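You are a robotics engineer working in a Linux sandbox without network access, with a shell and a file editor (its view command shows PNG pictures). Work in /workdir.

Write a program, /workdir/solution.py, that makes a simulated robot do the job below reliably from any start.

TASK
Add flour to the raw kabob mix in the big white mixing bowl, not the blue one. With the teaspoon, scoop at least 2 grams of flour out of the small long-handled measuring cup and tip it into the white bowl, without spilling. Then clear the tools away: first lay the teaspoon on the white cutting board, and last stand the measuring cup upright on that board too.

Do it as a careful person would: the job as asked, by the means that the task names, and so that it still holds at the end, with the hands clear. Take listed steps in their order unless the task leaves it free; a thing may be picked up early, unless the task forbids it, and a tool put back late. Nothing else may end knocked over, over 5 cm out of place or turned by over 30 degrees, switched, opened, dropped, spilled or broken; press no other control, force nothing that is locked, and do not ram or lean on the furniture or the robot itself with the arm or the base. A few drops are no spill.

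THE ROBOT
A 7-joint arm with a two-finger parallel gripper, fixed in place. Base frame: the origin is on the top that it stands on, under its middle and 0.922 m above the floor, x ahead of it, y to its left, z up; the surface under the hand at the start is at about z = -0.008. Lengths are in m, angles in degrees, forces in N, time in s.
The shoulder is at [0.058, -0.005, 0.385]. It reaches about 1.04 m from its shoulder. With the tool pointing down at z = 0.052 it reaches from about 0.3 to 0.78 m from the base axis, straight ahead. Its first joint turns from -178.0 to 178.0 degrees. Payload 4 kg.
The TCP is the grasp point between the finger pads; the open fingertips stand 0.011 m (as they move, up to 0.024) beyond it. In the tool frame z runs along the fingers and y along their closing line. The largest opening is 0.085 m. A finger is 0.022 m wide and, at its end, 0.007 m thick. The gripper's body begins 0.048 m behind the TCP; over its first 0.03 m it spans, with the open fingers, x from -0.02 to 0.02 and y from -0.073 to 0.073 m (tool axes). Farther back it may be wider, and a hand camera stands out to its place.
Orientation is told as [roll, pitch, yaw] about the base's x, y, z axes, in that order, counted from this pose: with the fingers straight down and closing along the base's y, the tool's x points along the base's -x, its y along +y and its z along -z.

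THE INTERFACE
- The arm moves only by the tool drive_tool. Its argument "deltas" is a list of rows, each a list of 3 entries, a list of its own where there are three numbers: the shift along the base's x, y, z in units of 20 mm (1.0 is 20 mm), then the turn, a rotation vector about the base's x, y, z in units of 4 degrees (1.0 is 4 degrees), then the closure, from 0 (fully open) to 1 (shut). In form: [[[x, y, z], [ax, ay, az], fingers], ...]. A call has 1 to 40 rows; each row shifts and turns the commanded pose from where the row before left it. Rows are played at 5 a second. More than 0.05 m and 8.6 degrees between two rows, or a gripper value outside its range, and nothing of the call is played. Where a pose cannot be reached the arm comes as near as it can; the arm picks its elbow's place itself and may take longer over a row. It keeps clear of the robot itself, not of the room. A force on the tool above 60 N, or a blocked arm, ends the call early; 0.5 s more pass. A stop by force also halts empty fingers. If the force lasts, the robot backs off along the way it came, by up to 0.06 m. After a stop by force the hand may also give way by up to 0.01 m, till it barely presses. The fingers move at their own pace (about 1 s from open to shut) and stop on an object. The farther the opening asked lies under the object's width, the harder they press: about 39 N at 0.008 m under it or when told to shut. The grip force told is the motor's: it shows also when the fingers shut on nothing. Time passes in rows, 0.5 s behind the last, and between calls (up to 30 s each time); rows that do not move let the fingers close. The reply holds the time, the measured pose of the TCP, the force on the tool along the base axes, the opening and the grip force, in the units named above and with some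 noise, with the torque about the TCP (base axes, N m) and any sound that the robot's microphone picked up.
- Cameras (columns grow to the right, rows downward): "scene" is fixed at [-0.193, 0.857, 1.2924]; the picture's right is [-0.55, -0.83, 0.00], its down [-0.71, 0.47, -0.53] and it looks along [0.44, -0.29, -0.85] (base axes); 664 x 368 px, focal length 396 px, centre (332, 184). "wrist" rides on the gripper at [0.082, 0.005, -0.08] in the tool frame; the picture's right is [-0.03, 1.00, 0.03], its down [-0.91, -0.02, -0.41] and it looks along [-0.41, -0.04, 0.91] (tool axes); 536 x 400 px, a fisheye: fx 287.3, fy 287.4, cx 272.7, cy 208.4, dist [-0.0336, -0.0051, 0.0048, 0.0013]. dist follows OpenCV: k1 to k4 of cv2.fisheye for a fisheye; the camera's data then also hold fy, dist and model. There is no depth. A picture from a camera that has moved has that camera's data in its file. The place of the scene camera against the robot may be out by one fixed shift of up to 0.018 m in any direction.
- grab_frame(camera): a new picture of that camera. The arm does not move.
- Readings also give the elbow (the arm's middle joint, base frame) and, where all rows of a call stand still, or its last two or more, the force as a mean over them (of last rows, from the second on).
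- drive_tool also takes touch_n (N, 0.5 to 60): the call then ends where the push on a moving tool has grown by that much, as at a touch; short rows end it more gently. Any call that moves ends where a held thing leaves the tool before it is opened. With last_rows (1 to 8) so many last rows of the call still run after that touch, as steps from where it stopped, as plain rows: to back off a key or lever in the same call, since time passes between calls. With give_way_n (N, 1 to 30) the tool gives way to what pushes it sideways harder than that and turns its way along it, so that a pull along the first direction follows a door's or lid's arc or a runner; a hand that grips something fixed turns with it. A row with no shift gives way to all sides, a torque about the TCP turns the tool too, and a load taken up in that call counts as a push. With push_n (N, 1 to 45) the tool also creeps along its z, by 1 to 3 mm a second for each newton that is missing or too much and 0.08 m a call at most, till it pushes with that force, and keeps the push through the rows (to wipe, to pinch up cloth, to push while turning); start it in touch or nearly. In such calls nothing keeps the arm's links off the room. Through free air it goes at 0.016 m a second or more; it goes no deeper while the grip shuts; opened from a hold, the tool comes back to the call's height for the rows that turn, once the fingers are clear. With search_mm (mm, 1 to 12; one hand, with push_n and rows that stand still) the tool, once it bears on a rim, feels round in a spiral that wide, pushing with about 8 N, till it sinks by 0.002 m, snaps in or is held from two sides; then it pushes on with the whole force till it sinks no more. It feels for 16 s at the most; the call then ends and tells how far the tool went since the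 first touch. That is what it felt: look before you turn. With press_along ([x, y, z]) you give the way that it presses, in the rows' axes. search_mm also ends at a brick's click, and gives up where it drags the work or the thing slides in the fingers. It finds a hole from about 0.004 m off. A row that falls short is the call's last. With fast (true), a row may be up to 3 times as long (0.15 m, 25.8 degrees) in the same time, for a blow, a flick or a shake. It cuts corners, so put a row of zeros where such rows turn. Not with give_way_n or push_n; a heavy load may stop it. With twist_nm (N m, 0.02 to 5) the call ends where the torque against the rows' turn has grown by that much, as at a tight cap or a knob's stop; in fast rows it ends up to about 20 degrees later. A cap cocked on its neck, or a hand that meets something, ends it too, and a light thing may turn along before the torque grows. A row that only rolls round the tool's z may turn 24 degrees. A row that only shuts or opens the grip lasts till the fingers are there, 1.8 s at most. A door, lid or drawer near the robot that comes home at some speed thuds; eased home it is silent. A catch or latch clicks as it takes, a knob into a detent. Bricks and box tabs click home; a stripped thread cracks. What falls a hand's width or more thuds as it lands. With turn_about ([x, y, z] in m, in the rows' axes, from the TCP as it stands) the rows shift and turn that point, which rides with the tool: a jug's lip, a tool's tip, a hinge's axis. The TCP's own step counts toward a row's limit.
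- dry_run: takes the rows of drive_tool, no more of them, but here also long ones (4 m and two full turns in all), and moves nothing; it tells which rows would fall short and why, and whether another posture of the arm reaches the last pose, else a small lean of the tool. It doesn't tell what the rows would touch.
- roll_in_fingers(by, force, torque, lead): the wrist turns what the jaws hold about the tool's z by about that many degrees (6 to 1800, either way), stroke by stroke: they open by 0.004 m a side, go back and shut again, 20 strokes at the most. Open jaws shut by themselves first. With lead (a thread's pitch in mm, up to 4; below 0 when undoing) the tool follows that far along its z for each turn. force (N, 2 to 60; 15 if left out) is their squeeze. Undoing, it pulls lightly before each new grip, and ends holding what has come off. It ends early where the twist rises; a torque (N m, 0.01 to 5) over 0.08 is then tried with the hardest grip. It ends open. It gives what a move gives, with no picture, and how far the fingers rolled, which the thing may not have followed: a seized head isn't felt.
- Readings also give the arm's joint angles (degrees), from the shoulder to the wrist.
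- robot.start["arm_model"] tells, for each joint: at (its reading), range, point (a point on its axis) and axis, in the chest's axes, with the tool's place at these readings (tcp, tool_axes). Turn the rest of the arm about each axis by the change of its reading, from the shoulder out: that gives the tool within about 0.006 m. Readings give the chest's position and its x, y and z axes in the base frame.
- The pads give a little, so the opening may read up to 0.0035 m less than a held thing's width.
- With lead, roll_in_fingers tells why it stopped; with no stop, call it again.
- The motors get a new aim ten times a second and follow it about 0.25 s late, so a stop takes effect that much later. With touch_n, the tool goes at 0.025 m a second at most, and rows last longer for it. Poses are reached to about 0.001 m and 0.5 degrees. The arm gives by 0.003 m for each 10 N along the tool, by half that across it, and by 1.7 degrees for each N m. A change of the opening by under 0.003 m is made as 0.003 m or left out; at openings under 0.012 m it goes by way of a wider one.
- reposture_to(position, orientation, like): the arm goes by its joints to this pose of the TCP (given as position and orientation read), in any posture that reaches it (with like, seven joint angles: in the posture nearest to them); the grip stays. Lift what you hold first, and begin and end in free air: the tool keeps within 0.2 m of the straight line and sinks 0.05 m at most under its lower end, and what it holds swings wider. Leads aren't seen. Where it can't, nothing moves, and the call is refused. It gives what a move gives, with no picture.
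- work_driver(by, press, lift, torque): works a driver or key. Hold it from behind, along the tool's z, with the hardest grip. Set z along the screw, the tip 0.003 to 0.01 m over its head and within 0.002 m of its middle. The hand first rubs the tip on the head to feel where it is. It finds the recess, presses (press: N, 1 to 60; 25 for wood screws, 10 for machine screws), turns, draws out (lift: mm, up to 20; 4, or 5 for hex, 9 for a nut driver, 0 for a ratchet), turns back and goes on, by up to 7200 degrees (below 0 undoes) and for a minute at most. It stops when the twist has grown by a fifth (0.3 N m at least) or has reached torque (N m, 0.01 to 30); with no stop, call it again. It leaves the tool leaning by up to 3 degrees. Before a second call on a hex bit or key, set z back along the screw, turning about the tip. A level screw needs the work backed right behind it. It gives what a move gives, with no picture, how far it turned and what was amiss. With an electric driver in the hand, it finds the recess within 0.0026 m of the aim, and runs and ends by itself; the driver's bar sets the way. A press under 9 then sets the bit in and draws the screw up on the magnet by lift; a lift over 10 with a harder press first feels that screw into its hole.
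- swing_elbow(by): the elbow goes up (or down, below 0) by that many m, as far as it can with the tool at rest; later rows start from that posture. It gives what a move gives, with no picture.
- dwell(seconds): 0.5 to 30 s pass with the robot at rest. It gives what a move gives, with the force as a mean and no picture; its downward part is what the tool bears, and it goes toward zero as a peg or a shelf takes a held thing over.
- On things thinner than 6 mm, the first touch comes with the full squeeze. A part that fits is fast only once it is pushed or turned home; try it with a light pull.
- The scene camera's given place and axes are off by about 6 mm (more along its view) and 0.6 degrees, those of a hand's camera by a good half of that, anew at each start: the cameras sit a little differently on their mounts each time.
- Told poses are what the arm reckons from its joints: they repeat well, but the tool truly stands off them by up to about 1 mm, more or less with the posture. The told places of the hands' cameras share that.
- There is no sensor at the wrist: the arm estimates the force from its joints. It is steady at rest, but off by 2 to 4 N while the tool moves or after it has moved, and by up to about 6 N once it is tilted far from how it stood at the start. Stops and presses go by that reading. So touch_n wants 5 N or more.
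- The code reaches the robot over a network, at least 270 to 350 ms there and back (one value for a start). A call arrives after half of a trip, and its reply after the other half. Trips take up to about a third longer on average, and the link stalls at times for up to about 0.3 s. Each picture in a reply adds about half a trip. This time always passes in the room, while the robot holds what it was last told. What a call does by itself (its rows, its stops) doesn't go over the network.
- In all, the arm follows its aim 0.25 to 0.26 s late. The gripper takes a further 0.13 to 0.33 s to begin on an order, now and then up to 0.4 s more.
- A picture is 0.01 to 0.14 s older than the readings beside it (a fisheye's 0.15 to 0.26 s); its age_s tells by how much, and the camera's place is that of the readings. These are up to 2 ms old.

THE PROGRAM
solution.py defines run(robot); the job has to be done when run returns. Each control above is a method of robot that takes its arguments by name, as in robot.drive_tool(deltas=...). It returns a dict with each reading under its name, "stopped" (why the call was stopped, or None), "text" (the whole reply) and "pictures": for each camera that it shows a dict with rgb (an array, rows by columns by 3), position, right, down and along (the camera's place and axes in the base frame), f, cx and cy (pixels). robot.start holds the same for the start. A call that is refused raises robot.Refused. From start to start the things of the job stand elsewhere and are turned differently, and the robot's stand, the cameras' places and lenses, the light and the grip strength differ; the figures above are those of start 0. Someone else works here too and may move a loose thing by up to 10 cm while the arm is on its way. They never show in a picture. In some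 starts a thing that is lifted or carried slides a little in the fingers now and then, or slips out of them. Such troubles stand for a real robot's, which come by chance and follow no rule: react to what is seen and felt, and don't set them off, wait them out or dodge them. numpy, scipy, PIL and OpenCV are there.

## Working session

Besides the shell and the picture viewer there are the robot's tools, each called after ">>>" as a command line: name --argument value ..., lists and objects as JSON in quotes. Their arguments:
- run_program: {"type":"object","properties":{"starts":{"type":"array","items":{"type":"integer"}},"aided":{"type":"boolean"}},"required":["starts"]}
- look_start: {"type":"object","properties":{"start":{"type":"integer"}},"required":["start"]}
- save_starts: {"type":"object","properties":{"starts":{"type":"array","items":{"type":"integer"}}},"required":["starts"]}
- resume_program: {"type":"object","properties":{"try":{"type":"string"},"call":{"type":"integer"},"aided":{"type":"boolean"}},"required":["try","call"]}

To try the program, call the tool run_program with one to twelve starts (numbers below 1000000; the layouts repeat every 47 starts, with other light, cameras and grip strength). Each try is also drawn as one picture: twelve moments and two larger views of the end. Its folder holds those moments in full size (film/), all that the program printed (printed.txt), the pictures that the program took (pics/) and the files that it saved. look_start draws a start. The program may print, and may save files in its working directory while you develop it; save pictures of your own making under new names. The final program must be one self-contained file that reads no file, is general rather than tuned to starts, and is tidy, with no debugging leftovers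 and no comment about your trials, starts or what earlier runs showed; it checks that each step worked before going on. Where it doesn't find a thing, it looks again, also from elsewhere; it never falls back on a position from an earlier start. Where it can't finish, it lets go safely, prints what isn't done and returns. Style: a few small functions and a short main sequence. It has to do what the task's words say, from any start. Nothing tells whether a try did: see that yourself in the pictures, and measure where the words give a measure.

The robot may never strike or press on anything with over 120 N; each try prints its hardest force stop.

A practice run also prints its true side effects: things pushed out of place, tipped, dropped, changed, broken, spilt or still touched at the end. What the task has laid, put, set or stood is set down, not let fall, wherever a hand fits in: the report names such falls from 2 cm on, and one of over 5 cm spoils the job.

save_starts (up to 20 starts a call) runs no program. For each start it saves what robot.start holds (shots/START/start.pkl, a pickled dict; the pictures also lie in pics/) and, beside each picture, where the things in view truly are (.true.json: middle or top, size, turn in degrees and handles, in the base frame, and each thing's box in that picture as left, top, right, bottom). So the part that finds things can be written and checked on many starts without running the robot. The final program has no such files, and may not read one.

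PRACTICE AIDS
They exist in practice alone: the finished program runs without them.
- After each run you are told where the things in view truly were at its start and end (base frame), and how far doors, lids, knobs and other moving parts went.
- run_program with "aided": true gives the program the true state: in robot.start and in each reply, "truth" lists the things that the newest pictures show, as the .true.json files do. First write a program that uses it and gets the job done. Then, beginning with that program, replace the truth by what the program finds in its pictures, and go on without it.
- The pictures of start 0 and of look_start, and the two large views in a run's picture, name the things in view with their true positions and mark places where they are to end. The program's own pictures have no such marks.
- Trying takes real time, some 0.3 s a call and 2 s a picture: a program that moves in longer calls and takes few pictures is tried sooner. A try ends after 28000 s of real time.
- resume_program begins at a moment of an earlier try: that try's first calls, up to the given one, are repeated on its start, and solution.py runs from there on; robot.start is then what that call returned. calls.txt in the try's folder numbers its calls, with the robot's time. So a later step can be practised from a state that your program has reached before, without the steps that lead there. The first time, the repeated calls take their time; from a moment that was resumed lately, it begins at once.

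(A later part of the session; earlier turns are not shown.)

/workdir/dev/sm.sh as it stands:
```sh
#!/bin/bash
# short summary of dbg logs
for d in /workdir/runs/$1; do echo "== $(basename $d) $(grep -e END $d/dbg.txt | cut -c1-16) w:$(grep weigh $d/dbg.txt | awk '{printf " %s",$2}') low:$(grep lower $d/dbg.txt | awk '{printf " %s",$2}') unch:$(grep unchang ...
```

>>> run_program --starts '[48,27,7,12,16,17,19,21]'

```text
start 48: the program ran to its end; ended at 297 s after 109 calls; force stops 0; side effects: none; picture: runs/021_start48/film.png
truly, at the start (base frame, m): teaspoon middle [0.555, 0.627, -0.003], turned -120.0 degrees; measuring cup of flour middle [0.455, 0.412, 0.012], turned 149.0 degrees; mixing bowl middle [0.739, 0.234, 0.047], turned -169.0 degrees; cutting board middle [0.288, 0.869, -0.004], turned -39.0 degrees; pastry brush middle [0.508, 0.053, -0.004], turned 153.0 degrees; raw kabob mix middle [0.739, 0.234, 0.016]; pillar candle middle [0.796, 0.002, 0.354], turned -57.0 degrees; potted orchid middle [0.92, 0.135, 0.492], turned -23.0 degrees; bowl of cilantro chutney middle [0.544, -0.105, 0.019], turned -39.0 degrees
truly, at the end (base frame, m): teaspoon middle [0.175, 0.843, 0.009], turned 110.0 degrees; measuring cup of flour middle [0.278, 0.738, 0.024], turned 138.0 degrees; mixing bowl middle [0.739, 0.234, 0.047], turned -169.0 degrees; cutting board middle [0.288, 0.869, -0.004], turned -39.0 degrees; piece of green pepper middle [0.335, 0.786, 0.014], turned -100.0 degrees; bamboo skewer middle [0.376, 0.724, 0.004], turned 53.0 degrees; bamboo skewer middle [0.379, 0.717, 0.004], turned 52.0 degrees; bamboo skewer middle [0.382, 0.711, 0.004], turned 51.0 degrees; bamboo skewer middle [0.391, 0.711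, 0.004], turned 50.0 degrees; bamboo skewer middle [0.394, 0.705, 0.004], turned 50.0 degrees; piece of green pepper middle [0.294, 0.817, 0.01], turned -41.0 degrees; piece of green pepper middle [0.368, 0.81, 0.013], turned -103.0 degrees; tomato wedge middle [0.388, 0.798, 0.015], turned 121.0 degrees; piece of green pepper middle [0.342, 0.842, 0.01], turned -65.0 degrees; piece of green pepper middle [0.297, 0.854, 0.015], turned -73.0 degrees; short zucchini piece middle [0.252, 0.856, 0.014], turned -166.0 degrees

start 27: the program ran to its end; ended at 490 s after 201 calls; force stops 0; side effects: teaspoon is still touched; something was spilt; picture: runs/021_start27/film.png
truly, at the start (base frame, m): teaspoon middle [0.294, 0.398, 0.002], turned 147.0 degrees; measuring cup of flour middle [0.13, 0.268, 0.017], turned 157.0 degrees; mixing bowl middle [0.357, 0.028, 0.051], turned 12.0 degrees; cutting board middle [0.252, 0.727, 0.001], turned -84.0 degrees; piece of red onion middle [0.34, 0.545, 0.014], turned 16.0 degrees; bamboo skewer middle [0.213, 0.525, 0.009], turned 4.0 degrees; piece of red onion middle [0.4, 0.554, 0.014], turned -4.0 degrees; bamboo skewer middle [0.215, 0.532, 0.009], turned 5.0 degrees; bamboo skewer middle [0.209, 0.538, 0.009], turned 6.0 degrees; bamboo skewer middle [0.211, 0.546, 0.009], turned 7.0 degrees; tomato wedge middle [0.328, 0.597, 0.02], turned -116.0 degrees; bamboo skewer middle [0.213, 0.553, 0.009], turned 8.0 degrees; tomato wedge middle [0.273, 0.598, 0.02], turned 76.0 degrees; tomato wedge middle [0.366, 0.597, 0.02], turned -109.0 degrees; piece of green pepper middle [0.266, 0.621, 0.019], turned -148.0 degrees; piece of green pepper middle [0.313, 0.647, 0.022], turned -117.0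 degrees
truly, at the end (base frame, m): teaspoon middle [0.348, 0.32, 0.097], turned -4.0 degrees; measuring cup of flour middle [0.13, 0.268, 0.017], turned 158.0 degrees; mixing bowl middle [0.357, 0.028, 0.051], turned 12.0 degrees; cutting board middle [0.252, 0.727, 0.001], turned -84.0 degrees; piece of red onion middle [0.34, 0.545, 0.014], turned 16.0 degrees; piece of red onion middle [0.4, 0.554, 0.014], turned -4.0 degrees; bamboo skewer middle [0.213, 0.525, 0.009], turned 4.0 degrees; bamboo skewer middle [0.215, 0.532, 0.009], turned 5.0 degrees; bamboo skewer middle [0.209, 0.538, 0.009], turned 6.0 degrees; bamboo skewer middle [0.211, 0.546, 0.009], turned 7.0 degrees; bamboo skewer middle [0.213, 0.553, 0.009], turned 8.0 degrees; tomato wedge middle [0.328, 0.597, 0.02], turned -116.0 degrees; tomato wedge middle [0.366, 0.597, 0.02], turned -109.0 degrees; tomato wedge middle [0.273, 0.598, 0.02], turned 76.0 degrees; raw kabob mix middle [0.357, 0.028, 0.021]; piece of green pepper middle [0.266, 0.621, 0.019], turned -148.0 degrees

start 7: the program ran to its end; ended at 462 s after 158 calls; force stops 0; side effects: none; picture: runs/021_start7/film.png
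truly, at the start (base frame, m): teaspoon middle [0.413, 0.511, 0.004], turned -130.0 degrees; measuring cup of flour middle [0.492, 0.417, 0.019], turned -112.0 degrees; mixing bowl middle [0.76, 0.351, 0.055], turned -137.0 degrees; cutting board middle [0.184, 0.772, 0.003], turned -39.0 degrees; potted orchid middle [0.799, 0.01, 0.516], turned -51.0 degrees; pastry brush middle [0.386, -0.033, 0.002], turned 94.0 degrees; raw kabob mix middle [0.76, 0.351, 0.023]
truly, at the end (base frame, m): teaspoon middle [0.038, 0.75, 0.016], turned 149.0 degrees; measuring cup of flour middle [0.17, 0.637, 0.031], turned -40.0 degrees; mixing bowl middle [0.76, 0.351, 0.055], turned -137.0 degrees; cutting board middle [0.184, 0.772, 0.003], turned -39.0 degrees; piece of green pepper middle [0.19, 0.718, 0.017], turned -42.0 degrees; piece of green pepper middle [0.233, 0.685, 0.02], turned -101.0 degrees; short zucchini piece middle [0.146, 0.759, 0.022], turned -167.0 degrees; piece of green pepper middle [0.196, 0.755, 0.024], turned -70.0 degrees; piece of green pepper middle [0.184, 0.79, 0.031], turned -84.0 degrees; piece of green pepper middle [0.239, 0.742, 0.017], turned -66.0 degrees; piece of green pepper middle [0.214, 0.766, 0.018], turned -15.0 degrees; piece of green pepper middle [0.267, 0.707, 0.021], turned -103.0 degrees; piece of green pepper middle [0.197, 0.801, 0.025], turned -125.0 degrees; piece of green pepper middle [0.13, 0.802, 0.017], turned -47.0 degrees; bamboo skewer middle [0.275, 0.619, 0.011], turned 52.0 degrees; tomato wedge middle [0.288, 0.695, 0.022], turned 121.0 degrees

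start 12: the program ran to its end; ended at 361 s after 146 calls; force stops 0; side effects: none; picture: runs/021_start12/film.png
truly, at the start (base frame, m): teaspoon middle [0.512, 0.597, 0.004], turned 62.0 degrees; measuring cup of flour middle [0.494, 0.376, 0.019], turned -126.0 degrees; mixing bowl middle [0.729, 0.256, 0.054], turned 137.0 degrees; cutting board middle [0.252, 0.787, 0.003], turned -40.0 degrees; bamboo skewer middle [0.361, 0.611, 0.01], turned 48.0 degrees; bamboo skewer middle [0.357, 0.617, 0.01], turned 49.0 degrees; bamboo skewer middle [0.348, 0.617, 0.01], turned 50.0 degrees; bamboo skewer middle [0.345, 0.624, 0.01], turned 51.0 degrees; raw kabob mix middle [0.729, 0.256, 0.023]; bamboo skewer middle [0.341, 0.631, 0.01], turned 51.0 degrees
truly, at the end (base frame, m): teaspoon middle [0.097, 0.762, 0.016], turned 140.0 degrees; measuring cup of flour middle [0.235, 0.661, 0.031], turned -28.0 degrees; mixing bowl middle [0.729, 0.256, 0.054], turned 137.0 degrees; cutting board middle [0.252, 0.787, 0.003], turned -40.0 degrees; piece of green pepper middle [0.257, 0.732, 0.017], turned -43.0 degrees; short zucchini piece middle [0.213, 0.774, 0.021], turned -168.0 degrees; piece of green pepper middle [0.3, 0.698, 0.019], turned -102.0 degrees; piece of green pepper middle [0.261, 0.771, 0.022], turned -76.0 degrees; piece of green pepper middle [0.251, 0.805, 0.028], turned -87.0 degrees; piece of green pepper middle [0.283, 0.78, 0.017], turned -16.0 degrees; piece of green pepper middle [0.307, 0.756, 0.017], turned -65.0 degrees; piece of green pepper middle [0.335, 0.719, 0.021], turned -105.0 degrees; piece of green pepper middle [0.2, 0.817, 0.016], turned -48.0 degrees; piece of green pepper middle [0.268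, 0.817, 0.023], turned -125.0 degrees; bamboo skewer middle [0.341, 0.631, 0.01], turned 51.0 degrees; tomato wedge middle [0.356, 0.707, 0.022], turned 120.0 degrees

start 16: the program ran to its end; ended at 770 s after 297 calls; force stops 0; side effects: none; picture: runs/021_start16/film.png
truly, at the start (base frame, m): teaspoon middle [0.483, 0.486, 0.005], turned 35.0 degrees; measuring cup of flour middle [0.63, 0.473, 0.021], turned -7.0 degrees; mixing bowl middle [0.824, 0.296, 0.057], turned 71.0 degrees; cutting board middle [0.273, 0.796, 0.004], turned -42.0 degrees; pillar candle middle [0.759, -0.092, 0.376], turned -49.0 degrees; pastry brush middle [0.447, -0.035, 0.004], turned 146.0 degrees; bowl of cilantro chutney middle [0.486, -0.226, 0.028], turned -42.0 degrees; potted orchid middle [0.865, -0.027, 0.518], turned 0.0 degrees; oil dish middle [0.393, -0.308, 0.02], turned -42.0 degrees
truly, at the end (base frame, m): teaspoon middle [0.116, 0.776, 0.017], turned 139.0 degrees; measuring cup of flour middle [0.628, 0.475, 0.021], turned -7.0 degrees; mixing bowl middle [0.824, 0.296, 0.057], turned 71.0 degrees; cutting board middle [0.273, 0.796, 0.004], turned -42.0 degrees; bamboo skewer middle [0.377, 0.619, 0.011], turned 47.0 degrees; bamboo skewer middle [0.373, 0.625, 0.011], turned 48.0 degrees; bamboo skewer middle [0.364, 0.626, 0.011], turned 48.0 degrees; bamboo skewer middle [0.361, 0.632, 0.011], turned 49.0 degrees; bamboo skewer middle [0.358, 0.639, 0.011], turned 50.0 degrees; piece of red onion middle [0.461, 0.724, 0.017], turned 58.0 degrees; raw kabob mix middle [0.824, 0.295, 0.025]; piece of red onion middle [0.503, 0.774, 0.017], turned 38.0 degrees; tomato wedge middle [0.374, 0.715, 0.024], turned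 118.0 degrees; tomato wedge middle [0.418, 0.754, 0.024], turned -74.0 degrees; tomato wedge middle [0.448, 0.781, 0.024], turned -67.0 degrees; piece of green pepper middle [0.354, 0.728, 0.022], turned -106.0 degrees

start 17: the program ran to its end; ended at 390 s after 147 calls; force stops 0; side effects: none; picture: runs/021_start17/film.png
truly, at the start (base frame, m): teaspoon middle [0.402, 0.277, 0.002], turned 141.0 degrees; measuring cup of flour middle [0.575, 0.375, 0.017], turned 117.0 degrees; mixing bowl middle [0.562, 0.048, 0.052], turned 132.0 degrees; cutting board middle [0.312, 0.715, 0.001], turned -48.0 degrees; bamboo skewer middle [0.393, 0.525, 0.008], turned 40.0 degrees; bamboo skewer middle [0.391, 0.532, 0.008], turned 41.0 degrees; bamboo skewer middle [0.382, 0.534, 0.008], turned 42.0 degrees; bamboo skewer middle [0.379, 0.541, 0.008], turned 43.0 degrees; bamboo skewer middle [0.377, 0.548, 0.008], turned 43.0 degrees; tomato wedge middle [0.404, 0.623, 0.02], turned 112.0 degrees; piece of green pepper middle [0.346, 0.62, 0.018], turned -110.0 degrees; piece of red onion middle [0.492, 0.622, 0.014], turned 52.0 degrees; piece of green pepper middle [0.385, 0.637, 0.018], turned -113.0 degrees; tomato wedge middle [0.452, 0.656, 0.02], turned -81.0 degrees; piece of green pepper middle [0.309, 0.659, 0.015], turned -51.0 degrees; piece of green pepper middle [0.411, 0.687, 0.022], turned -83.0 degrees
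truly, at the end (base frame, m): teaspoon middle [0.151, 0.721, 0.014], turned 122.0 degrees; measuring cup of flour middle [0.256, 0.596, 0.029], turned -54.0 degrees; mixing bowl middle [0.562, 0.048, 0.052], turned 132.0 degrees; cutting board middle [0.312, 0.715, 0.001], turned -48.0 degrees; short zucchini piece middle [0.271, 0.707, 0.019], turned -176.0 degrees; piece of green pepper middle [0.309, 0.659, 0.015], turned -51.0 degrees; piece of green pepper middle [0.319, 0.699, 0.02], turned -84.0 degrees; piece of green pepper middle [0.346, 0.62, 0.018], turned -110.0 degrees; piece of green pepper middle [0.315, 0.735, 0.025], turned -95.0 degrees; piece of green pepper middle [0.342, 0.704, 0.015], turned -24.0 degrees; piece of green pepper middle [0.266, 0.752, 0.015], turned -55.0 degrees; piece of green pepper middle [0.363, 0.677, 0.015], turned -73.0 degrees; piece of green pepper middle [0.333, 0.743, 0.02], turned -133.0 degrees; piece of green pepper middle [0.385, 0.637, 0.018], turned -113.0 degrees; piece of green pepper middle [0.314, 0.765, 0.017], turned -121.0 degrees; bamboo skewer middle [0.377, 0.548, 0.008], turned 43.0 degrees

start 19: the program ran to its end; ended at 911 s after 363 calls; force stops 0; side effects: none; picture: runs/021_start19/film.png
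truly, at the start (base frame, m): teaspoon middle [0.548, 0.542, 0.006], turned -93.0 degrees; measuring cup of flour middle [0.594, 0.43, 0.021], turned -142.0 degrees; mixing bowl middle [0.772, 0.228, 0.056], turned 26.0 degrees; cutting board middle [0.291, 0.751, 0.004], turned -42.0 degrees; bamboo skewer middle [0.384, 0.578, 0.012], turned 48.0 degrees; bamboo skewer middle [0.381, 0.585, 0.012], turned 49.0 degrees; bamboo skewer middle [0.378, 0.592, 0.012], turned 50.0 degrees; bamboo skewer middle [0.397, 0.571, 0.012], turned 46.0 degrees; bamboo skewer middle [0.393, 0.578, 0.012], turned 47.0 degrees; piece of green pepper middle [0.337, 0.661, 0.02], turned -103.0 degrees; piece of green pepper middle [0.295, 0.696, 0.018], turned -44.0 degrees; short zucchini piece middle [0.252, 0.74, 0.022], turned -170.0 degrees; piece of green pepper middle [0.373, 0.681, 0.021], turned -105.0 degrees; tomato wedge middle [0.394, 0.668, 0.023], turned 118.0 degrees; piece of green pepper middle [0.301, 0.735, 0.023], turned -78.0 degrees; piece of green pepper middle [0.346, 0.719, 0.018], turned -67.0 degrees
truly, at the end (base frame, m): measuring cup of flour middle [0.595, 0.429, 0.021], turned -143.0 degrees; mixing bowl middle [0.773, 0.227, 0.056], turned 27.0 degrees; cutting board middle [0.291, 0.751, 0.004], turned -42.0 degrees; bamboo skewer middle [0.397, 0.571, 0.012], turned 46.0 degrees; bamboo skewer middle [0.393, 0.578, 0.012], turned 47.0 degrees; raw kabob mix middle [0.772, 0.227, 0.024]; piece of red onion middle [0.481, 0.675, 0.018], turned 58.0 degrees; bamboo skewer middle [0.384, 0.578, 0.012], turned 48.0 degrees; bamboo skewer middle [0.381, 0.585, 0.012], turned 49.0 degrees; bamboo skewer middle [0.378, 0.592, 0.012], turned 50.0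 degrees; piece of red onion middle [0.523, 0.724, 0.017], turned 38.0 degrees; tomato wedge middle [0.394, 0.668, 0.023], turned 118.0 degrees; tomato wedge middle [0.438, 0.706, 0.023], turned -74.0 degrees; tomato wedge middle [0.467, 0.732, 0.023], turned -67.0 degrees; piece of green pepper middle [0.373, 0.681, 0.021], turned -105.0 degrees; piece of green pepper middle [0.337, 0.661, 0.02], turned -103.0 degrees

start 21: the program ran to its end; ended at 470 s after 166 calls; force stops 0; side effects: none; picture: runs/021_start21/film.png
truly, at the start (base frame, m): teaspoon middle [0.544, 0.528, 0.001], turned -105.0 degrees; measuring cup of flour middle [0.638, 0.441, 0.017], turned 48.0 degrees; mixing bowl middle [0.818, 0.268, 0.052], turned 119.0 degrees; cutting board middle [0.307, 0.752, 0.0], turned -44.0 degrees
truly, at the end (base frame, m): teaspoon middle [0.155, 0.726, 0.013], turned 139.0 degrees; measuring cup of flour middle [0.273, 0.634, 0.028], turned -44.0 degrees; mixing bowl middle [0.818, 0.268, 0.052], turned 119.0 degrees; cutting board middle [0.307, 0.752, 0.0], turned -44.0 degrees; piece of green pepper middle [0.308, 0.697, 0.014], turned -46.0 degrees; short zucchini piece middle [0.268, 0.741, 0.018], turned -171.0 degrees; piece of green pepper middle [0.346, 0.663, 0.017], turned -105.0 degrees; piece of green pepper middle [0.315, 0.736, 0.019], turned -75.0 degrees; piece of green pepper middle [0.308, 0.771, 0.026], turned -87.0 degrees; piece of green pepper middle [0.337, 0.745, 0.015], turned -19.0 degrees; piece of green pepper middle [0.36, 0.72, 0.015], turned -69.0 degrees; piece of green pepper middle [0.26, 0.785, 0.014], turned -51.0 degrees; piece of green pepper middle [0.382, 0.684, 0.018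], turned -108.0 degrees; piece of green pepper middle [0.326, 0.783, 0.02], turned -131.0 degrees; piece of green pepper middle [0.307, 0.801, 0.017], turned -116.0 degrees; bamboo skewer middle [0.381, 0.595, 0.008], turned 48.0 degrees
```

```bash
cd /workdir; dev/sm.sh '021*' | sed 's/the commanded pose is now the measured one//' | cut -c1-170 | uniq | awk '/^==/{n=0} n++<18'
```

```text
== 021_start12 END 360.5 4.1333 w: 4.13 low: -0.7 0.6 0.5 0.5 unch: 0.98 0.95 z: -0.0027 {}
   #20 stand_cup/lift/insist     check measuring cup False [0.21] (array([ 0.452, -0.126]), 0.995) 0
   #20 stand_cup/lift/insist Trouble: the measuring cup is not where it was
   #25 stand_cup/lift/insist     check measuring cup False [0.21] (array([ 0.452, -0.126]), 0.997) 0
   #25 stand_cup/lift/insist Trouble: the measuring cup is not where it was
   #30 stand_cup/lift/insist     check measuring cup False [0.21] (array([ 0.452, -0.126]), 0.996) 0
   #30 stand_cup/lift/insist Trouble: the measuring cup is not where it was
   #35 stand_cup/lift/insist     check measuring cup False [0.2] (array([ 0.452, -0.126]), 0.996) 0
   #35 stand_cup/lift/insist Trouble: the measuring cup is not where it was
== 021_start16 END 769.9 5.0620 w: 2.61 2.45 low: 0.7 -0.8 0.9 6.2 0.4 0.7 unch: 0.98 z: -0.0019 {}
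   #9 take_spoon/lift/insist     STOPPED drive_tool stopped in row 5: the held thing left the tool;  [57.0, 56.8, 7.2, 94.4, 15.1, 6.4, -33.8]
   #9 take_spoon/lift/insist Trouble: stopped in row 5: the held thing left the tool; 
   #19 attempt/add_flour/pour     REFUSED reposture_to it found no way there; nothing moved
   #20 attempt/add_flour/scoop     REFUSED reposture_to it found no way there; nothing moved
   #21 add_flour/turn_spoon/put_down     check teaspoon False [0.1] (array([ 0.51, -0.09]), 1.024) -2
   #26 take_spoon/lift/insist     REFUSED reposture_to it found no way there; nothing moved
   #36 stand_cup/lift/insist     check measuring cup False [0.15] (array([ 0.451, -0.02 ]), 1.013) 0
   #36 stand_cup/lift/insist Trouble: the measuring cup is not where it was
   #41 stand_cup/lift/insist     check measuring cup False [0.15] (array([ 0.452, -0.02 ]), 1.011) 0
   #41 stand_cup/lift/insist Trouble: the measuring cup is not where it was
   #46 stand_cup/lift/insist     check measuring cup False [0.16] (array([ 0.451, -0.021]), 1.011) 0
   #46 stand_cup/lift/insist Trouble: the measuring cup is not where it was
   #51 stand_cup/lift/insist     check measuring cup False [0.16] (array([ 0.451, -0.021]), 1.008) 0
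   #51 stand_cup/lift/insist Trouble: the measuring cup is not where it was
   #56 stand_cup/lift/insist     check measuring cup False [0.15] (array([ 0.451, -0.021]), 1.008) 0
   #56 stand_cup/lift/insist Trouble: the measuring cup is not where it was
   #61 stand_cup/lift/insist     check measuring cup False [0.14] (array([ 0.45 , -0.021]), 1.011) 0
== 021_start17 END 390.1 3.6990 w: 3.7 low: 0.7 0.7 -0.0 -0.6 0.8 0.2 1.4 0.3 0.9 unch: 0.99 0.89 z: -0.0054 {}
   #9 take_spoon/lift/insist     check teaspoon False [0.07] (array([ 0.39 , -0.231]), 0.986) 10
   #9 take_spoon/lift/insist Trouble: the teaspoon is not where it was
   #22 attempt/add_flour/pour     STOPPED reposture_to the held thing left the tool;  [72.3, 47.2, 0.8, 69.9, -33.8, 45.8, 68.9]
   #22 attempt/add_flour/pour     TEXT reposture_to heard: thud [72.3, 47.2, 0.8, 69.9, -33.8, 45.8, 68.9]
   #22 attempt/add_flour/pour Trouble: the held thing left the tool; 
== 021_start19 END 910.5 4.1655 w: 0.94 2.24 0.99 low: 1.2 0.1 0.2 0.2 0.2 0.3 0.3 0.2 0.3 -1.3 unch: 0.99 z: -0.0014 {}
   #10 take_spoon/lift/insist     check teaspoon False [0.1] (array([0.338, 0.017]), 1.001) -4
   #10 take_spoon/lift/insist Trouble: the teaspoon is not where it was
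   #15 take_spoon/lift/insist     check teaspoon False [0.1] (array([0.337, 0.017]), 1.0) 1
   #15 take_spoon/lift/insist Trouble: the teaspoon is not where it was
   #20 take_spoon/lift/insist     check teaspoon False [0.11] (array([0.337, 0.017]), 1.004) 2
   #20 take_spoon/lift/insist Trouble: the teaspoon is not where it was
   #25 take_spoon/lift/insist     check teaspoon False [0.11] (array([0.337, 0.017]), 1.005) 4
   #25 take_spoon/lift/insist Trouble: the teaspoon is not where it was
   #30 take_spoon/lift/insist     check teaspoon False [0.11] (array([0.337, 0.017]), 1.003) 3
   #30 take_spoon/lift/insist Trouble: the teaspoon is not where it was
   #42 attempt/add_flour/pour     REFUSED reposture_to it found no way there; nothing moved
   #46 attempt/add_flour/pour     REFUSED reposture_to it found no way there; nothing moved
   #56 stand_cup/lift/insist     check measuring cup False [0.11] (array([ 0.454, -0.001]), 1.005) 0
   #56 stand_cup/lift/insist Trouble: the measuring cup is not where it was
   #61 stand_cup/lift/insist     check measuring cup False [0.12] (array([ 0.453, -0.001]), 1.001) 0
   #61 stand_cup/lift/insist Trouble: the measuring cup is not where it was
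   #66 stand_cup/lift/insist     check measuring cup False [0.12] (array([ 0.453, -0.001]), 1.005) 0
== 021_start21 END 469.6 3.9954 w: 2.58 1.41 low: 1.1 0.4 -0.7 0.5 3.1 18.2 unch: 0.99 0.92 z: -0.0057 {}
   #13 take_spoon/lift/insist     REFUSED reposture_to it found no way there; nothing moved
   #27 stand_cup/lift/insist     check measuring cup False [0.19] (array([ 0.455, -0.032]), 0.993) 0
   #27 stand_cup/lift/insist Trouble: the measuring cup is not where it was
   #32 stand_cup/lift/insist     check measuring cup False [0.19] (array([ 0.456, -0.031]), 1.001) 0
   #32 stand_cup/lift/insist Trouble: the measuring cup is not where it was
   #37 stand_cup/lift/insist     check measuring cup False [0.2] (array([ 0.455, -0.032]), 0.995) 0
   #37 stand_cup/lift/insist Trouble: the measuring cup is not where it was
== 021_start27 END 489.6 2.7661 w: 2.77 low: -0.7 1.8 1.4 0.8 1.9 0.8 -0.6 0.8 1.4 -0.7 0.7 unch: z: -0.0048 {}
   #1 survey/scan/look_at     REFUSED reposture_to it found no way there; nothing moved
   #8 take_spoon/reach_for/insist     STOPPED drive_tool stopped in row 2: the arm was blocked;  [33.4, 58.3, -4.5, 101.0, -39.5, 32.5, 147.9]
   #8 take_spoon/reach_for/insist Trouble: stopped in row 2: the arm was blocked; 
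   #8 take_spoon/reach_for/insist     STOPPED drive_tool stopped in row 3: the arm was blocked;  [33.7, 56.6, -4.3, 102.0, -38.8, 33.5, 146.7]
   #8 take_spoon/reach_for/insist Trouble: stopped in row 3: the arm was blocked; 
   #8 take_spoon/reach_for/insist     STOPPED drive_tool stopped in row 4: the arm was blocked;  [34.1, 54.5, -4.1, 103.0, -37.7, 35.2, 144.9]
   #8 take_spoon/reach_for/insist Trouble: stopped in row 4: the arm was blocked; 
   #8 take_spoon/reach_for/insist     STOPPED drive_tool stopped in row 3: the arm was blocked;  [33.9, 53.8, -4.1, 103.6, -37.4, 35.4, 144.7]
   #8 take_spoon/reach_for/insist Trouble: stopped in row 3: the arm was blocked; 
   #10 take_spoon/lift/insist     STOPPED drive_tool stopped in row 8: the held thing left the tool;  [38.8, 51.2, -3.4, 103.4, -38.9, 35.8, 142.3]
   #10 take_spoon/lift/insist Trouble: stopped in row 8: the held thing left the tool; 
   #11 get_ready/seek/look_at     REFUSED reposture_to it found no way there; nothing moved
   #19 take_spoon/lift/insist     STOPPED drive_tool stopped in row 4: the held thing left the tool;  [76.3, 48.7, 2.5, 86.0, 25.5, 67.2, -140.5]
   #19 take_spoon/lift/insist Trouble: stopped in row 4: the held thing left the tool; 
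   #25 take_spoon/lift/insist     REFUSED reposture_to it found no way there; nothing moved
   #33 take_spoon/lift/insist     REFUSED reposture_to it found no way there; nothing moved
   #35 add_flour/scoop/insist     STOPPED drive_tool stopped in row 6: the arm was blocked (upper arm on something outside);  [10.1, 53.6, -23.8, 136.6, 119.5
== 021_start48 END 296.5 3.6942 w: 2.01 1.69 low: 1.6 -0.4 2.1 0.3 -0.0 unch: 0.99 0.98 z: -0.0122 {}
== 021_start7 END 462.2 4.7140 w: 1.61 0.96 0.65 1.5 low: 0.6 0.0 0.7 -0.5 0.7 0.7 1.2 unch: 0.99 0.92 z: -0.0034 {}
   #12 take_spoon/lift/insist     check teaspoon False [0.04] (array([ 0.33 , -0.031]), 1.018) 2
   #12 take_spoon/lift/insist Trouble: the teaspoon is not where it was
```

```bash
cd /workdir && cat dev/mk.sh && cat dev/p1.py dev/p2.py
```

```text
#!/bin/bash
# mk.sh final | dev | override [extra.py]
cd /workdir/dev
cat p1.py p2.py p3.py p4.py > ../solution.py
if [ "$1" != final ]; then cat harness.py >> ../solution.py; echo "OVERRIDE = $([ $1 = override ] && echo True || echo False)" >> ../solution.py; [ -n "$2" ] && cat $2 >> ../solution.py; fi
python3 -c "exec(open('/workdir/solution.py').read())" && wc -l ../solution.py
"""Spoons flour from the measuring cup into the white bowl, then puts the teaspoon and the cup on the cutting board.

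Frames are 4 x 4 arrays, or whole arrays of them where many ways are weighed at once. Lengths are in m, angles in degrees.
The hand's x points to its camera and its z to the wrist. The spoon's x points to its tip, the cup's along its handle.
The board's x points to the work space beside it and its y away from the robot.
"""
from contextlib import suppress
from itertools import product

import cv2
import numpy as np
from numpy.linalg import inv, norm
from scipy import ndimage
from scipy.optimize import least_squares
from scipy.spatial.transform import Rotation


class Trouble(Exception):
    """A step did not work."""


# ---------------------------------------------------------------- geometry

UP = np.array([0.0, 0.0, 1.0])


def wrap(angle):
    return (angle + 180) % 360 - 180


def unit(angle):
    return np.array([np.cos(np.radians(angle)), np.sin(np.radians(angle)), 0.0])


def bearing(vectors):
    return np.degrees(np.arctan2(vectors[..., 1], vectors[..., 0]))


def frame(x=0, y=0, z=0, heading=0, pitch=0, roll=0):
    numbers = np.stack(np.broadcast_arrays(x, y, z, heading, pitch, roll), -1)
    rows = numbers.reshape(-1, 6)
    frames = np.tile(np.eye(4), (len(rows), 1, 1))
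    frames[:, :3, :3] = Rotation.from_euler("ZYX", rows[:, 3:], degrees=True).as_matrix()
    frames[:, :3, 3] = rows[:, :3]
    return frames.reshape(*numbers.shape[:-1], 4, 4)


def apply(frames, points):
    return np.asarray(points) @ frames[..., :3, :3].swapaxes(-1, -2) + frames[..., None, :3, 3]


def choices(*ranges):
    """Every combination of the values, as one column for each range."""
    return np.array(list(product(*ranges)), float).T[..., None]


def grid(base, xs, ys, step):
    x, y = np.meshgrid(np.arange(*xs, step), np.arange(*ys, step))
    return apply(base, np.dstack([x, y, 0 * x]))


# ---------------------------------------------------------------- sight

def both_sides(corners, count):
    """Evenly spaced points along a line of corners (mm) on a thing's right, and along its mirror image."""
    corners = np.array(corners) / 1000
    along = np.r_[0, np.cumsum(norm(np.diff(corners, axis=0), axis=1))]
    side = np.array([np.interp(np.linspace(0, along[-1], count), along, c) for c in corners.T]).T
    return [side, side[::-1] * [1, -1, 1]]


def rim(radius, height, count):
    return both_sides([radius * unit(angle) + height * UP for angle in range(-176, 0, 4)], count)


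HEAD = both_sides([[23.8, -3.5, 12], [27, -7.5, 11.5], [32, -11.4, 11], [38, -13.7, 11], [45, -14.4, 11], [53, -13.4, 11],
                   [60, -10.8, 11], [65, -7.6, 11], [68.3, -3.8, 11], [69, -0.5, 11]], 22)
HANDLE = both_sides([[-70, -1, 2], [-68.5, -3, 2], [-65, -4.4, 2], [-50, -4.5, 2], [-30, -3.9, 5.5], [-10, -2.9, 10],
                     [10, -2.2, 13.5], [20, -2.3, 13]], 28)
SPOON = HEAD + HANDLE
CUP = rim(34.5, 43, 24) + both_sides([[40, -8.5, 43], [96, -10.5, 43], [102, -8, 43], [105, -3, 43]], 16)
BOWL = rim(124, 114, 40)


class View:
    """One picture, with its camera's place and the part of it that the hand and its load leave clear."""

    def __init__(self, picture, mount=np.eye(4), hidden=()):
        self.picture, self.rgb, self.edge_maps = picture, np.float32(picture["rgb"]), {}
        self.told = frame(*picture["position"])
        self.told[:3, :3] = np.array([picture[axis] for axis in ("right", "down", "along")]).T
        self.camera = self.told @ mount
        height, width, _ = self.rgb.shape
        self.clear = np.pad(np.ones((height - 6, width - 6), np.float32), 3)
        if picture.get("model") == "fisheye":
            self.clear *= cv2.circle(0 * self.clear, (width // 2, height // 2), width // 2, 1, -1)
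        for corners in hidden:
            self.hide(corners)

    def hide(self, corners, margin=0):
        corners = np.concatenate([corners + margin * unit(angle) for angle in range(0, 360, 45)])
        cv2.fillConvexPoly(self.clear, cv2.convexHull(np.int32(self.project(corners).round())), 0)

    def project(self, points):
        local, lens = apply(inv(self.camera), points), self.picture
        off = np.hypot(local[..., :1], local[..., 1:2]) + 1e-9
        angle = np.minimum(np.arctan2(off, local[..., 2:]), 1.5)
        bent = angle * np.polyval([*lens["dist"][::-1], 1], angle ** 2) if lens.get("model") == "fisheye" else np.tan(angle)
        return np.float32(local[..., :2] / off * bent * [lens["f"], lens.get("fy", lens["f"])] + [lens["cx"], lens["cy"]])

    def edges(self, blur):
        """Edge directions as vectors at twice their angle, so that light on dark counts like dark on light."""
        if blur not in self.edge_maps:
            shade = cv2.GaussianBlur(np.log(self.rgb + 15), (0, 0), blur)
            edges = ((cv2.Scharr(shade, -1, 1, 0) + 1j * cv2.Scharr(shade, -1, 0, 1)) ** 2).sum(-1)
            edges /= abs(edges) + 2 * np.median(abs(edges)) + 1e-9
            edges = np.dstack([edges.real, edges.imag])
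            self.edge_maps[blur] = cv2.GaussianBlur(edges, (0, 0), blur) - cv2.GaussianBlur(edges, (0, 0), 12 * blur)
        return self.edge_maps[blur]

    def colours(self, points):
        """The colours at a grid of points, and which of the points are in sight."""
        pixels = self.project(points)
        return sample(self.rgb, pixels), sample(self.clear, pixels) > 0.5


def sample(image, pixels):
    return cv2.remap(image, pixels, None, cv2.INTER_LINEAR)


def support(views, points, directions, blur):
    """How well the views show edges through the points along the directions, and which points any of them sees."""
    total = count = 0
    for view in views:
        pixels = view.project(points)
        way = (view.project(points + 0.002 * directions) - pixels) @ [1, 1j]
        seen = sample(view.clear, pixels)
        total = total - seen * (sample(view.edges(blur), pixels) @ [1, 1j] * np.exp(-2j * np.angle(way))).real
        count = count + seen
    return total / np.maximum(count, min(len(views), 2.5)), count > 0


def verdict(parts):
    """One score from those of an outline's parts: the weakest counts as much as all together."""
    return (np.min(parts, 0) + np.mean(parts, 0)) / 2


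def search(views, shape, zone, headings, blur):
    """Frames for an outline in a level zone (frame, x range, y range), the likeliest first."""
    (base, *ranges), points, step, layer = zone, np.concatenate(shape), 0.002 * blur, 0.004
    heights = points[0, 2] + np.round((points[:, 2] - points[0, 2]) / layer) * layer
    slopes = np.concatenate([bearing(np.gradient(part, axis=0)) for part in shape])
    pad = int(norm(points[:, :2], axis=1).max() / step) + 2
    wide = grid(base, *np.add(ranges, [-pad * step, pad * step]), step)
    fields = {z: [np.float32(support(views, wide + z * UP, base[:3, :3] @ unit(angle), blur)[0]) for angle in (0, 45)]
              for z in set(heights)}
    places, scores = wide[pad:-pad, pad:-pad], []
    rows, columns, _ = places.shape
    for heading in headings:
        cells = np.round(apply(frame(heading=heading), points) / step).astype(int) + pad
        votes = (sum(float(share) * field[j:j + rows, i:i + columns] for share, field in zip(unit(2 * (slope + heading)), fields[z]))
                 for (i, j, _), z, slope in zip(cells, heights, slopes))
        scores.append(verdict([sum(next(votes) for _ in part) / len(part) for part in shape]))
    best, turn = np.max(scores, 0), bearing(base[:, 0]) + np.array(headings)[np.argmax(scores, 0)]
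    peaks = best == ndimage.maximum_filter(best, int(0.02 / step))
    return frame(*places[peaks].T, turn[peaks])[np.argsort(-best[peaks])]


def match(views, shape, frames, blur, sizes=1.0):
    """How well the views show the outline at each of the frames."""
    parts = []
    for part in shape:
        ahead = np.gradient(part, axis=0)
        ahead = apply(frames, ahead / norm(ahead, axis=1, keepdims=True)) - frames[:, None, :3, 3]
        votes, seen = support(views, apply(frames, part * sizes), ahead, blur)
        parts.append(votes.sum(1) / np.maximum(seen.sum(1), 0.4 * len(part)))
    return verdict(parts)


def fit(views, shape, start, size, spread, blur):
    """Shifts, turns and scales an outline (seven spreads, in its own axes) onto edges. Returns score, frame and size."""
    random, free = np.random.default_rng(0), np.sign(spread)
    trials = random.normal(size=(1500, 7))
    for step in 0.4 * 0.75 ** np.arange(10):
        *numbers, growth = (trials * spread).T
        frames, sizes = start @ frame(*numbers), size + growth
        scores = match(views, shape, frames, blur, sizes[:, None, None])
        elite = np.argsort(0.004 * trials ** 2 @ free - scores)[:20]
        first, second, third = trials[random.choice(elite, (3, 300))]
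        trials = np.r_[trials[elite], first + 0.4 * (second - third) + step * random.normal(size=first.shape)]
    return scores[elite[0]], frames[elite[0]], sizes[elite[0]]


def fits_on_rim(views, cup, heading, size):
    """Fits the handle of a spoon that leans on the cup's rim, with its tip in the cup or its end on the counter."""
    turn, side, pitch = choices(range(-24, 25, 2), np.arange(-0.018, 0.019, 0.002), (-26, -21, 22, 27, 32, 37, 42))
    along = np.where(pitch > 0, 0.07, -0.07) - 0.034 / np.sin(np.radians(pitch))
    frames = frame(*cup[:3, 3], heading + turn) @ frame(-0.034, side, 0.043, 0, pitch) @ frame(-along, 0, -0.011)
    starts = frames[np.argsort(-match(views, HANDLE, frames[:, 0], 1))[:8], 0]
    return [fit(views, HANDLE, at, size, [0.008, 0.002, 0.002, 2, 3, 0, 0], 0.75) for at in starts]


def is_blue(views, points):
    red, _, blue = sum(rgb[seen].sum(0) for rgb, seen in (view.colours(points[None]) for view in views))
    return blue > 1.25 * red


def find_board(views, zone, headings):
    """The frame of the pale rectangle that carries green and red vegetables, or None."""
    step = 0.006
    points = grid(*zone, step)
    colours, seen = map(np.array, zip(*(view.colours(points) for view in views)))
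    rgb = np.float32((colours * seen[..., None]).sum(0) / np.maximum(seen.sum(0), 1)[..., None])
    red, green, blue = np.moveaxis(rgb + 10, -1, 0)
    greens = np.float32((green > 1.1 * red) & (green > 1.8 * blue))
    reds = np.float32((red > 2.6 * green) & (red > 130))
    pale = np.maximum(np.clip((rgb.min(-1) - 50) / 50, 0, 1), np.maximum(greens, reds))
    food = np.minimum(cv2.blur(greens, (41, 41)) / 0.05, 1) * np.minimum(cv2.blur(reds, (61, 61)) / 0.005, 1)
    best, board = 0.15, None
    for heading in headings:
        local = abs(grid(frame(heading=-heading), (-0.3, 0.301), (-0.3, 0.301), step))
        beyond = (local[..., :2] - [0.206, 0.165]).max(-1)
        inner, outer = (beyond < 0) & (beyond > -0.05), (beyond > 0) & (beyond < 0.04)
        score = cv2.filter2D(pale, -1, inner / inner.sum() - outer / outer.sum()) * food
        if score.max() > best:
            best, board = score.max(), frame(*points.reshape(-1, 3)[score.argmax()], bearing(zone[0][:, 0]) + heading)
    if board is not None and inv(board)[1, 3] > 0:
        board = board @ frame(heading=180)
    return board


def calibrate(views, points):
    """How the hand's camera sits on its mount, and the counter's height, from the counter's grain at a grid of points."""
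    sift, found, pairs = cv2.SIFT_create(2500, contrastThreshold=0.01), [], []
    for view in views:
        rgb, seen = view.colours(points)
        keys, marks = sift.detectAndCompute(np.uint8(rgb.mean(-1)), np.uint8(seen))
        if len(keys) < 20:
            continue
        places = points[0, 0] + np.array([key.pt for key in keys]) @ (points[[0, 1], [1, 0]] - points[0, 0])
        for other, other_places, other_marks in found:
            matches = cv2.BFMatcher(crossCheck=True).match(marks, other_marks)
            both = np.array([(places[m.queryIdx], other_places[m.trainIdx]) for m in matches])
            both = both[norm(both[:, 0] - both[:, 1], axis=1) < 0.025]
            pairs.append([(v, apply(inv(v.told), both[:, i])) for i, v in enumerate((view, other))])
        found.append((view, places, marks))
    if sum(len(pair[0][1]) for pair in pairs) < 50:
        raise Trouble("too little of the counter is seen")

    def land(view, rays, guess):
        camera = view.told @ frame(*guess[:3] / 1000, *guess[3:6] / 10)
        rays = rays @ camera[:3, :3].T
        return 1000 * (camera[:2, 3] + rays[:, :2] * (guess[6] / 1000 - camera[2, 3]) / rays[:, 2:])

    def misfit(guess):
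        return np.concatenate([(land(*a, guess) - land(*b, guess)).ravel() for a, b in pairs] + [guess[:6] / 100] * 2000)

    guess = np.zeros(7)
    for tolerance in (4, 0.5):
        guess = least_squares(misfit, guess, loss="cauchy", f_scale=tolerance).x
    return frame(*guess[:3] / 1000, *guess[3:6] / 10), guess[6] / 1000


def plain(view, points):
    """Which points of a 2 mm grid the view shows, and which of them look pale and smooth."""
    rgb, seen = view.colours(points)
    seen = ndimage.binary_erosion(seen, iterations=3, border_value=1)
    shade = cv2.GaussianBlur(np.log(rgb + 15), (0, 0), 0.8)
    rough = cv2.morphologyEx(shade, cv2.MORPH_GRADIENT, np.ones((3, 3))).max(-1)
    return seen, seen & (rough < 0.2) & (shade[..., 2] > np.percentile(shade[..., 2], 90) - 0.9)


class Board:
    """The bare part of the cutting board's top, as the views show it."""
    STEP, HALF = 0.002, np.array([0.26, 0.2])

    def __init__(self, top, views):
        self.top, self.points = top, grid(top, *zip(-self.HALF, self.HALF), self.STEP)
        seen, smooth = map(np.array, zip(*(plain(view, self.points) for view in views)))
        patches, count = ndimage.label(ndimage.binary_opening(seen.any(0) & (smooth == seen).all(0), iterations=5))
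        if not count:
            raise Trouble("no bare board is to be seen")
        self.bare = patches == np.bincount(patches[patches > 0]).argmax()
        self.open = self.bare.copy()
        self.open[:np.argmax(self.bare.sum(1) > 0.1 / self.STEP) + 8] = True

    def depth(self, area, points):
        """How far the points lie inside an area: the bare one, or the open one, which goes on past the front edge."""
        inside = (ndimage.distance_transform_edt(area) - ndimage.distance_transform_edt(~area)) * self.STEP
        cells = (apply(inv(self.top), points)[..., :2] + self.HALF) / self.STEP
        return ndimage.map_coordinates(inside.T, np.moveaxis(cells, -1, 0), order=1, mode="nearest")

    def is_unchanged(self, view):
        seen, smooth = plain(view, self.points)
        return (smooth & self.bare).sum() >= 0.7 * (seen & self.bare).sum()


def weigh(full, empty):
    """Grams of flour in the pale heap that one picture of the spoon's bowl (0.5 mm a pixel) shows and the other does not."""
    red, green, blue = np.moveaxis(full + 5, -1, 0)
    pale = (green > 0.65 * red) & (blue > 0.45 * red)
    white = np.percentile(green * pale, 93)
    changed = cv2.GaussianBlur(abs(full - empty).mean(-1), (0, 0), 4) > 0.12 * white
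    area = ndimage.binary_opening(pale & changed & (green > 0.7 * white), iterations=4).sum() / 4
    return 3.4 * (area / 640) ** 1.5
```

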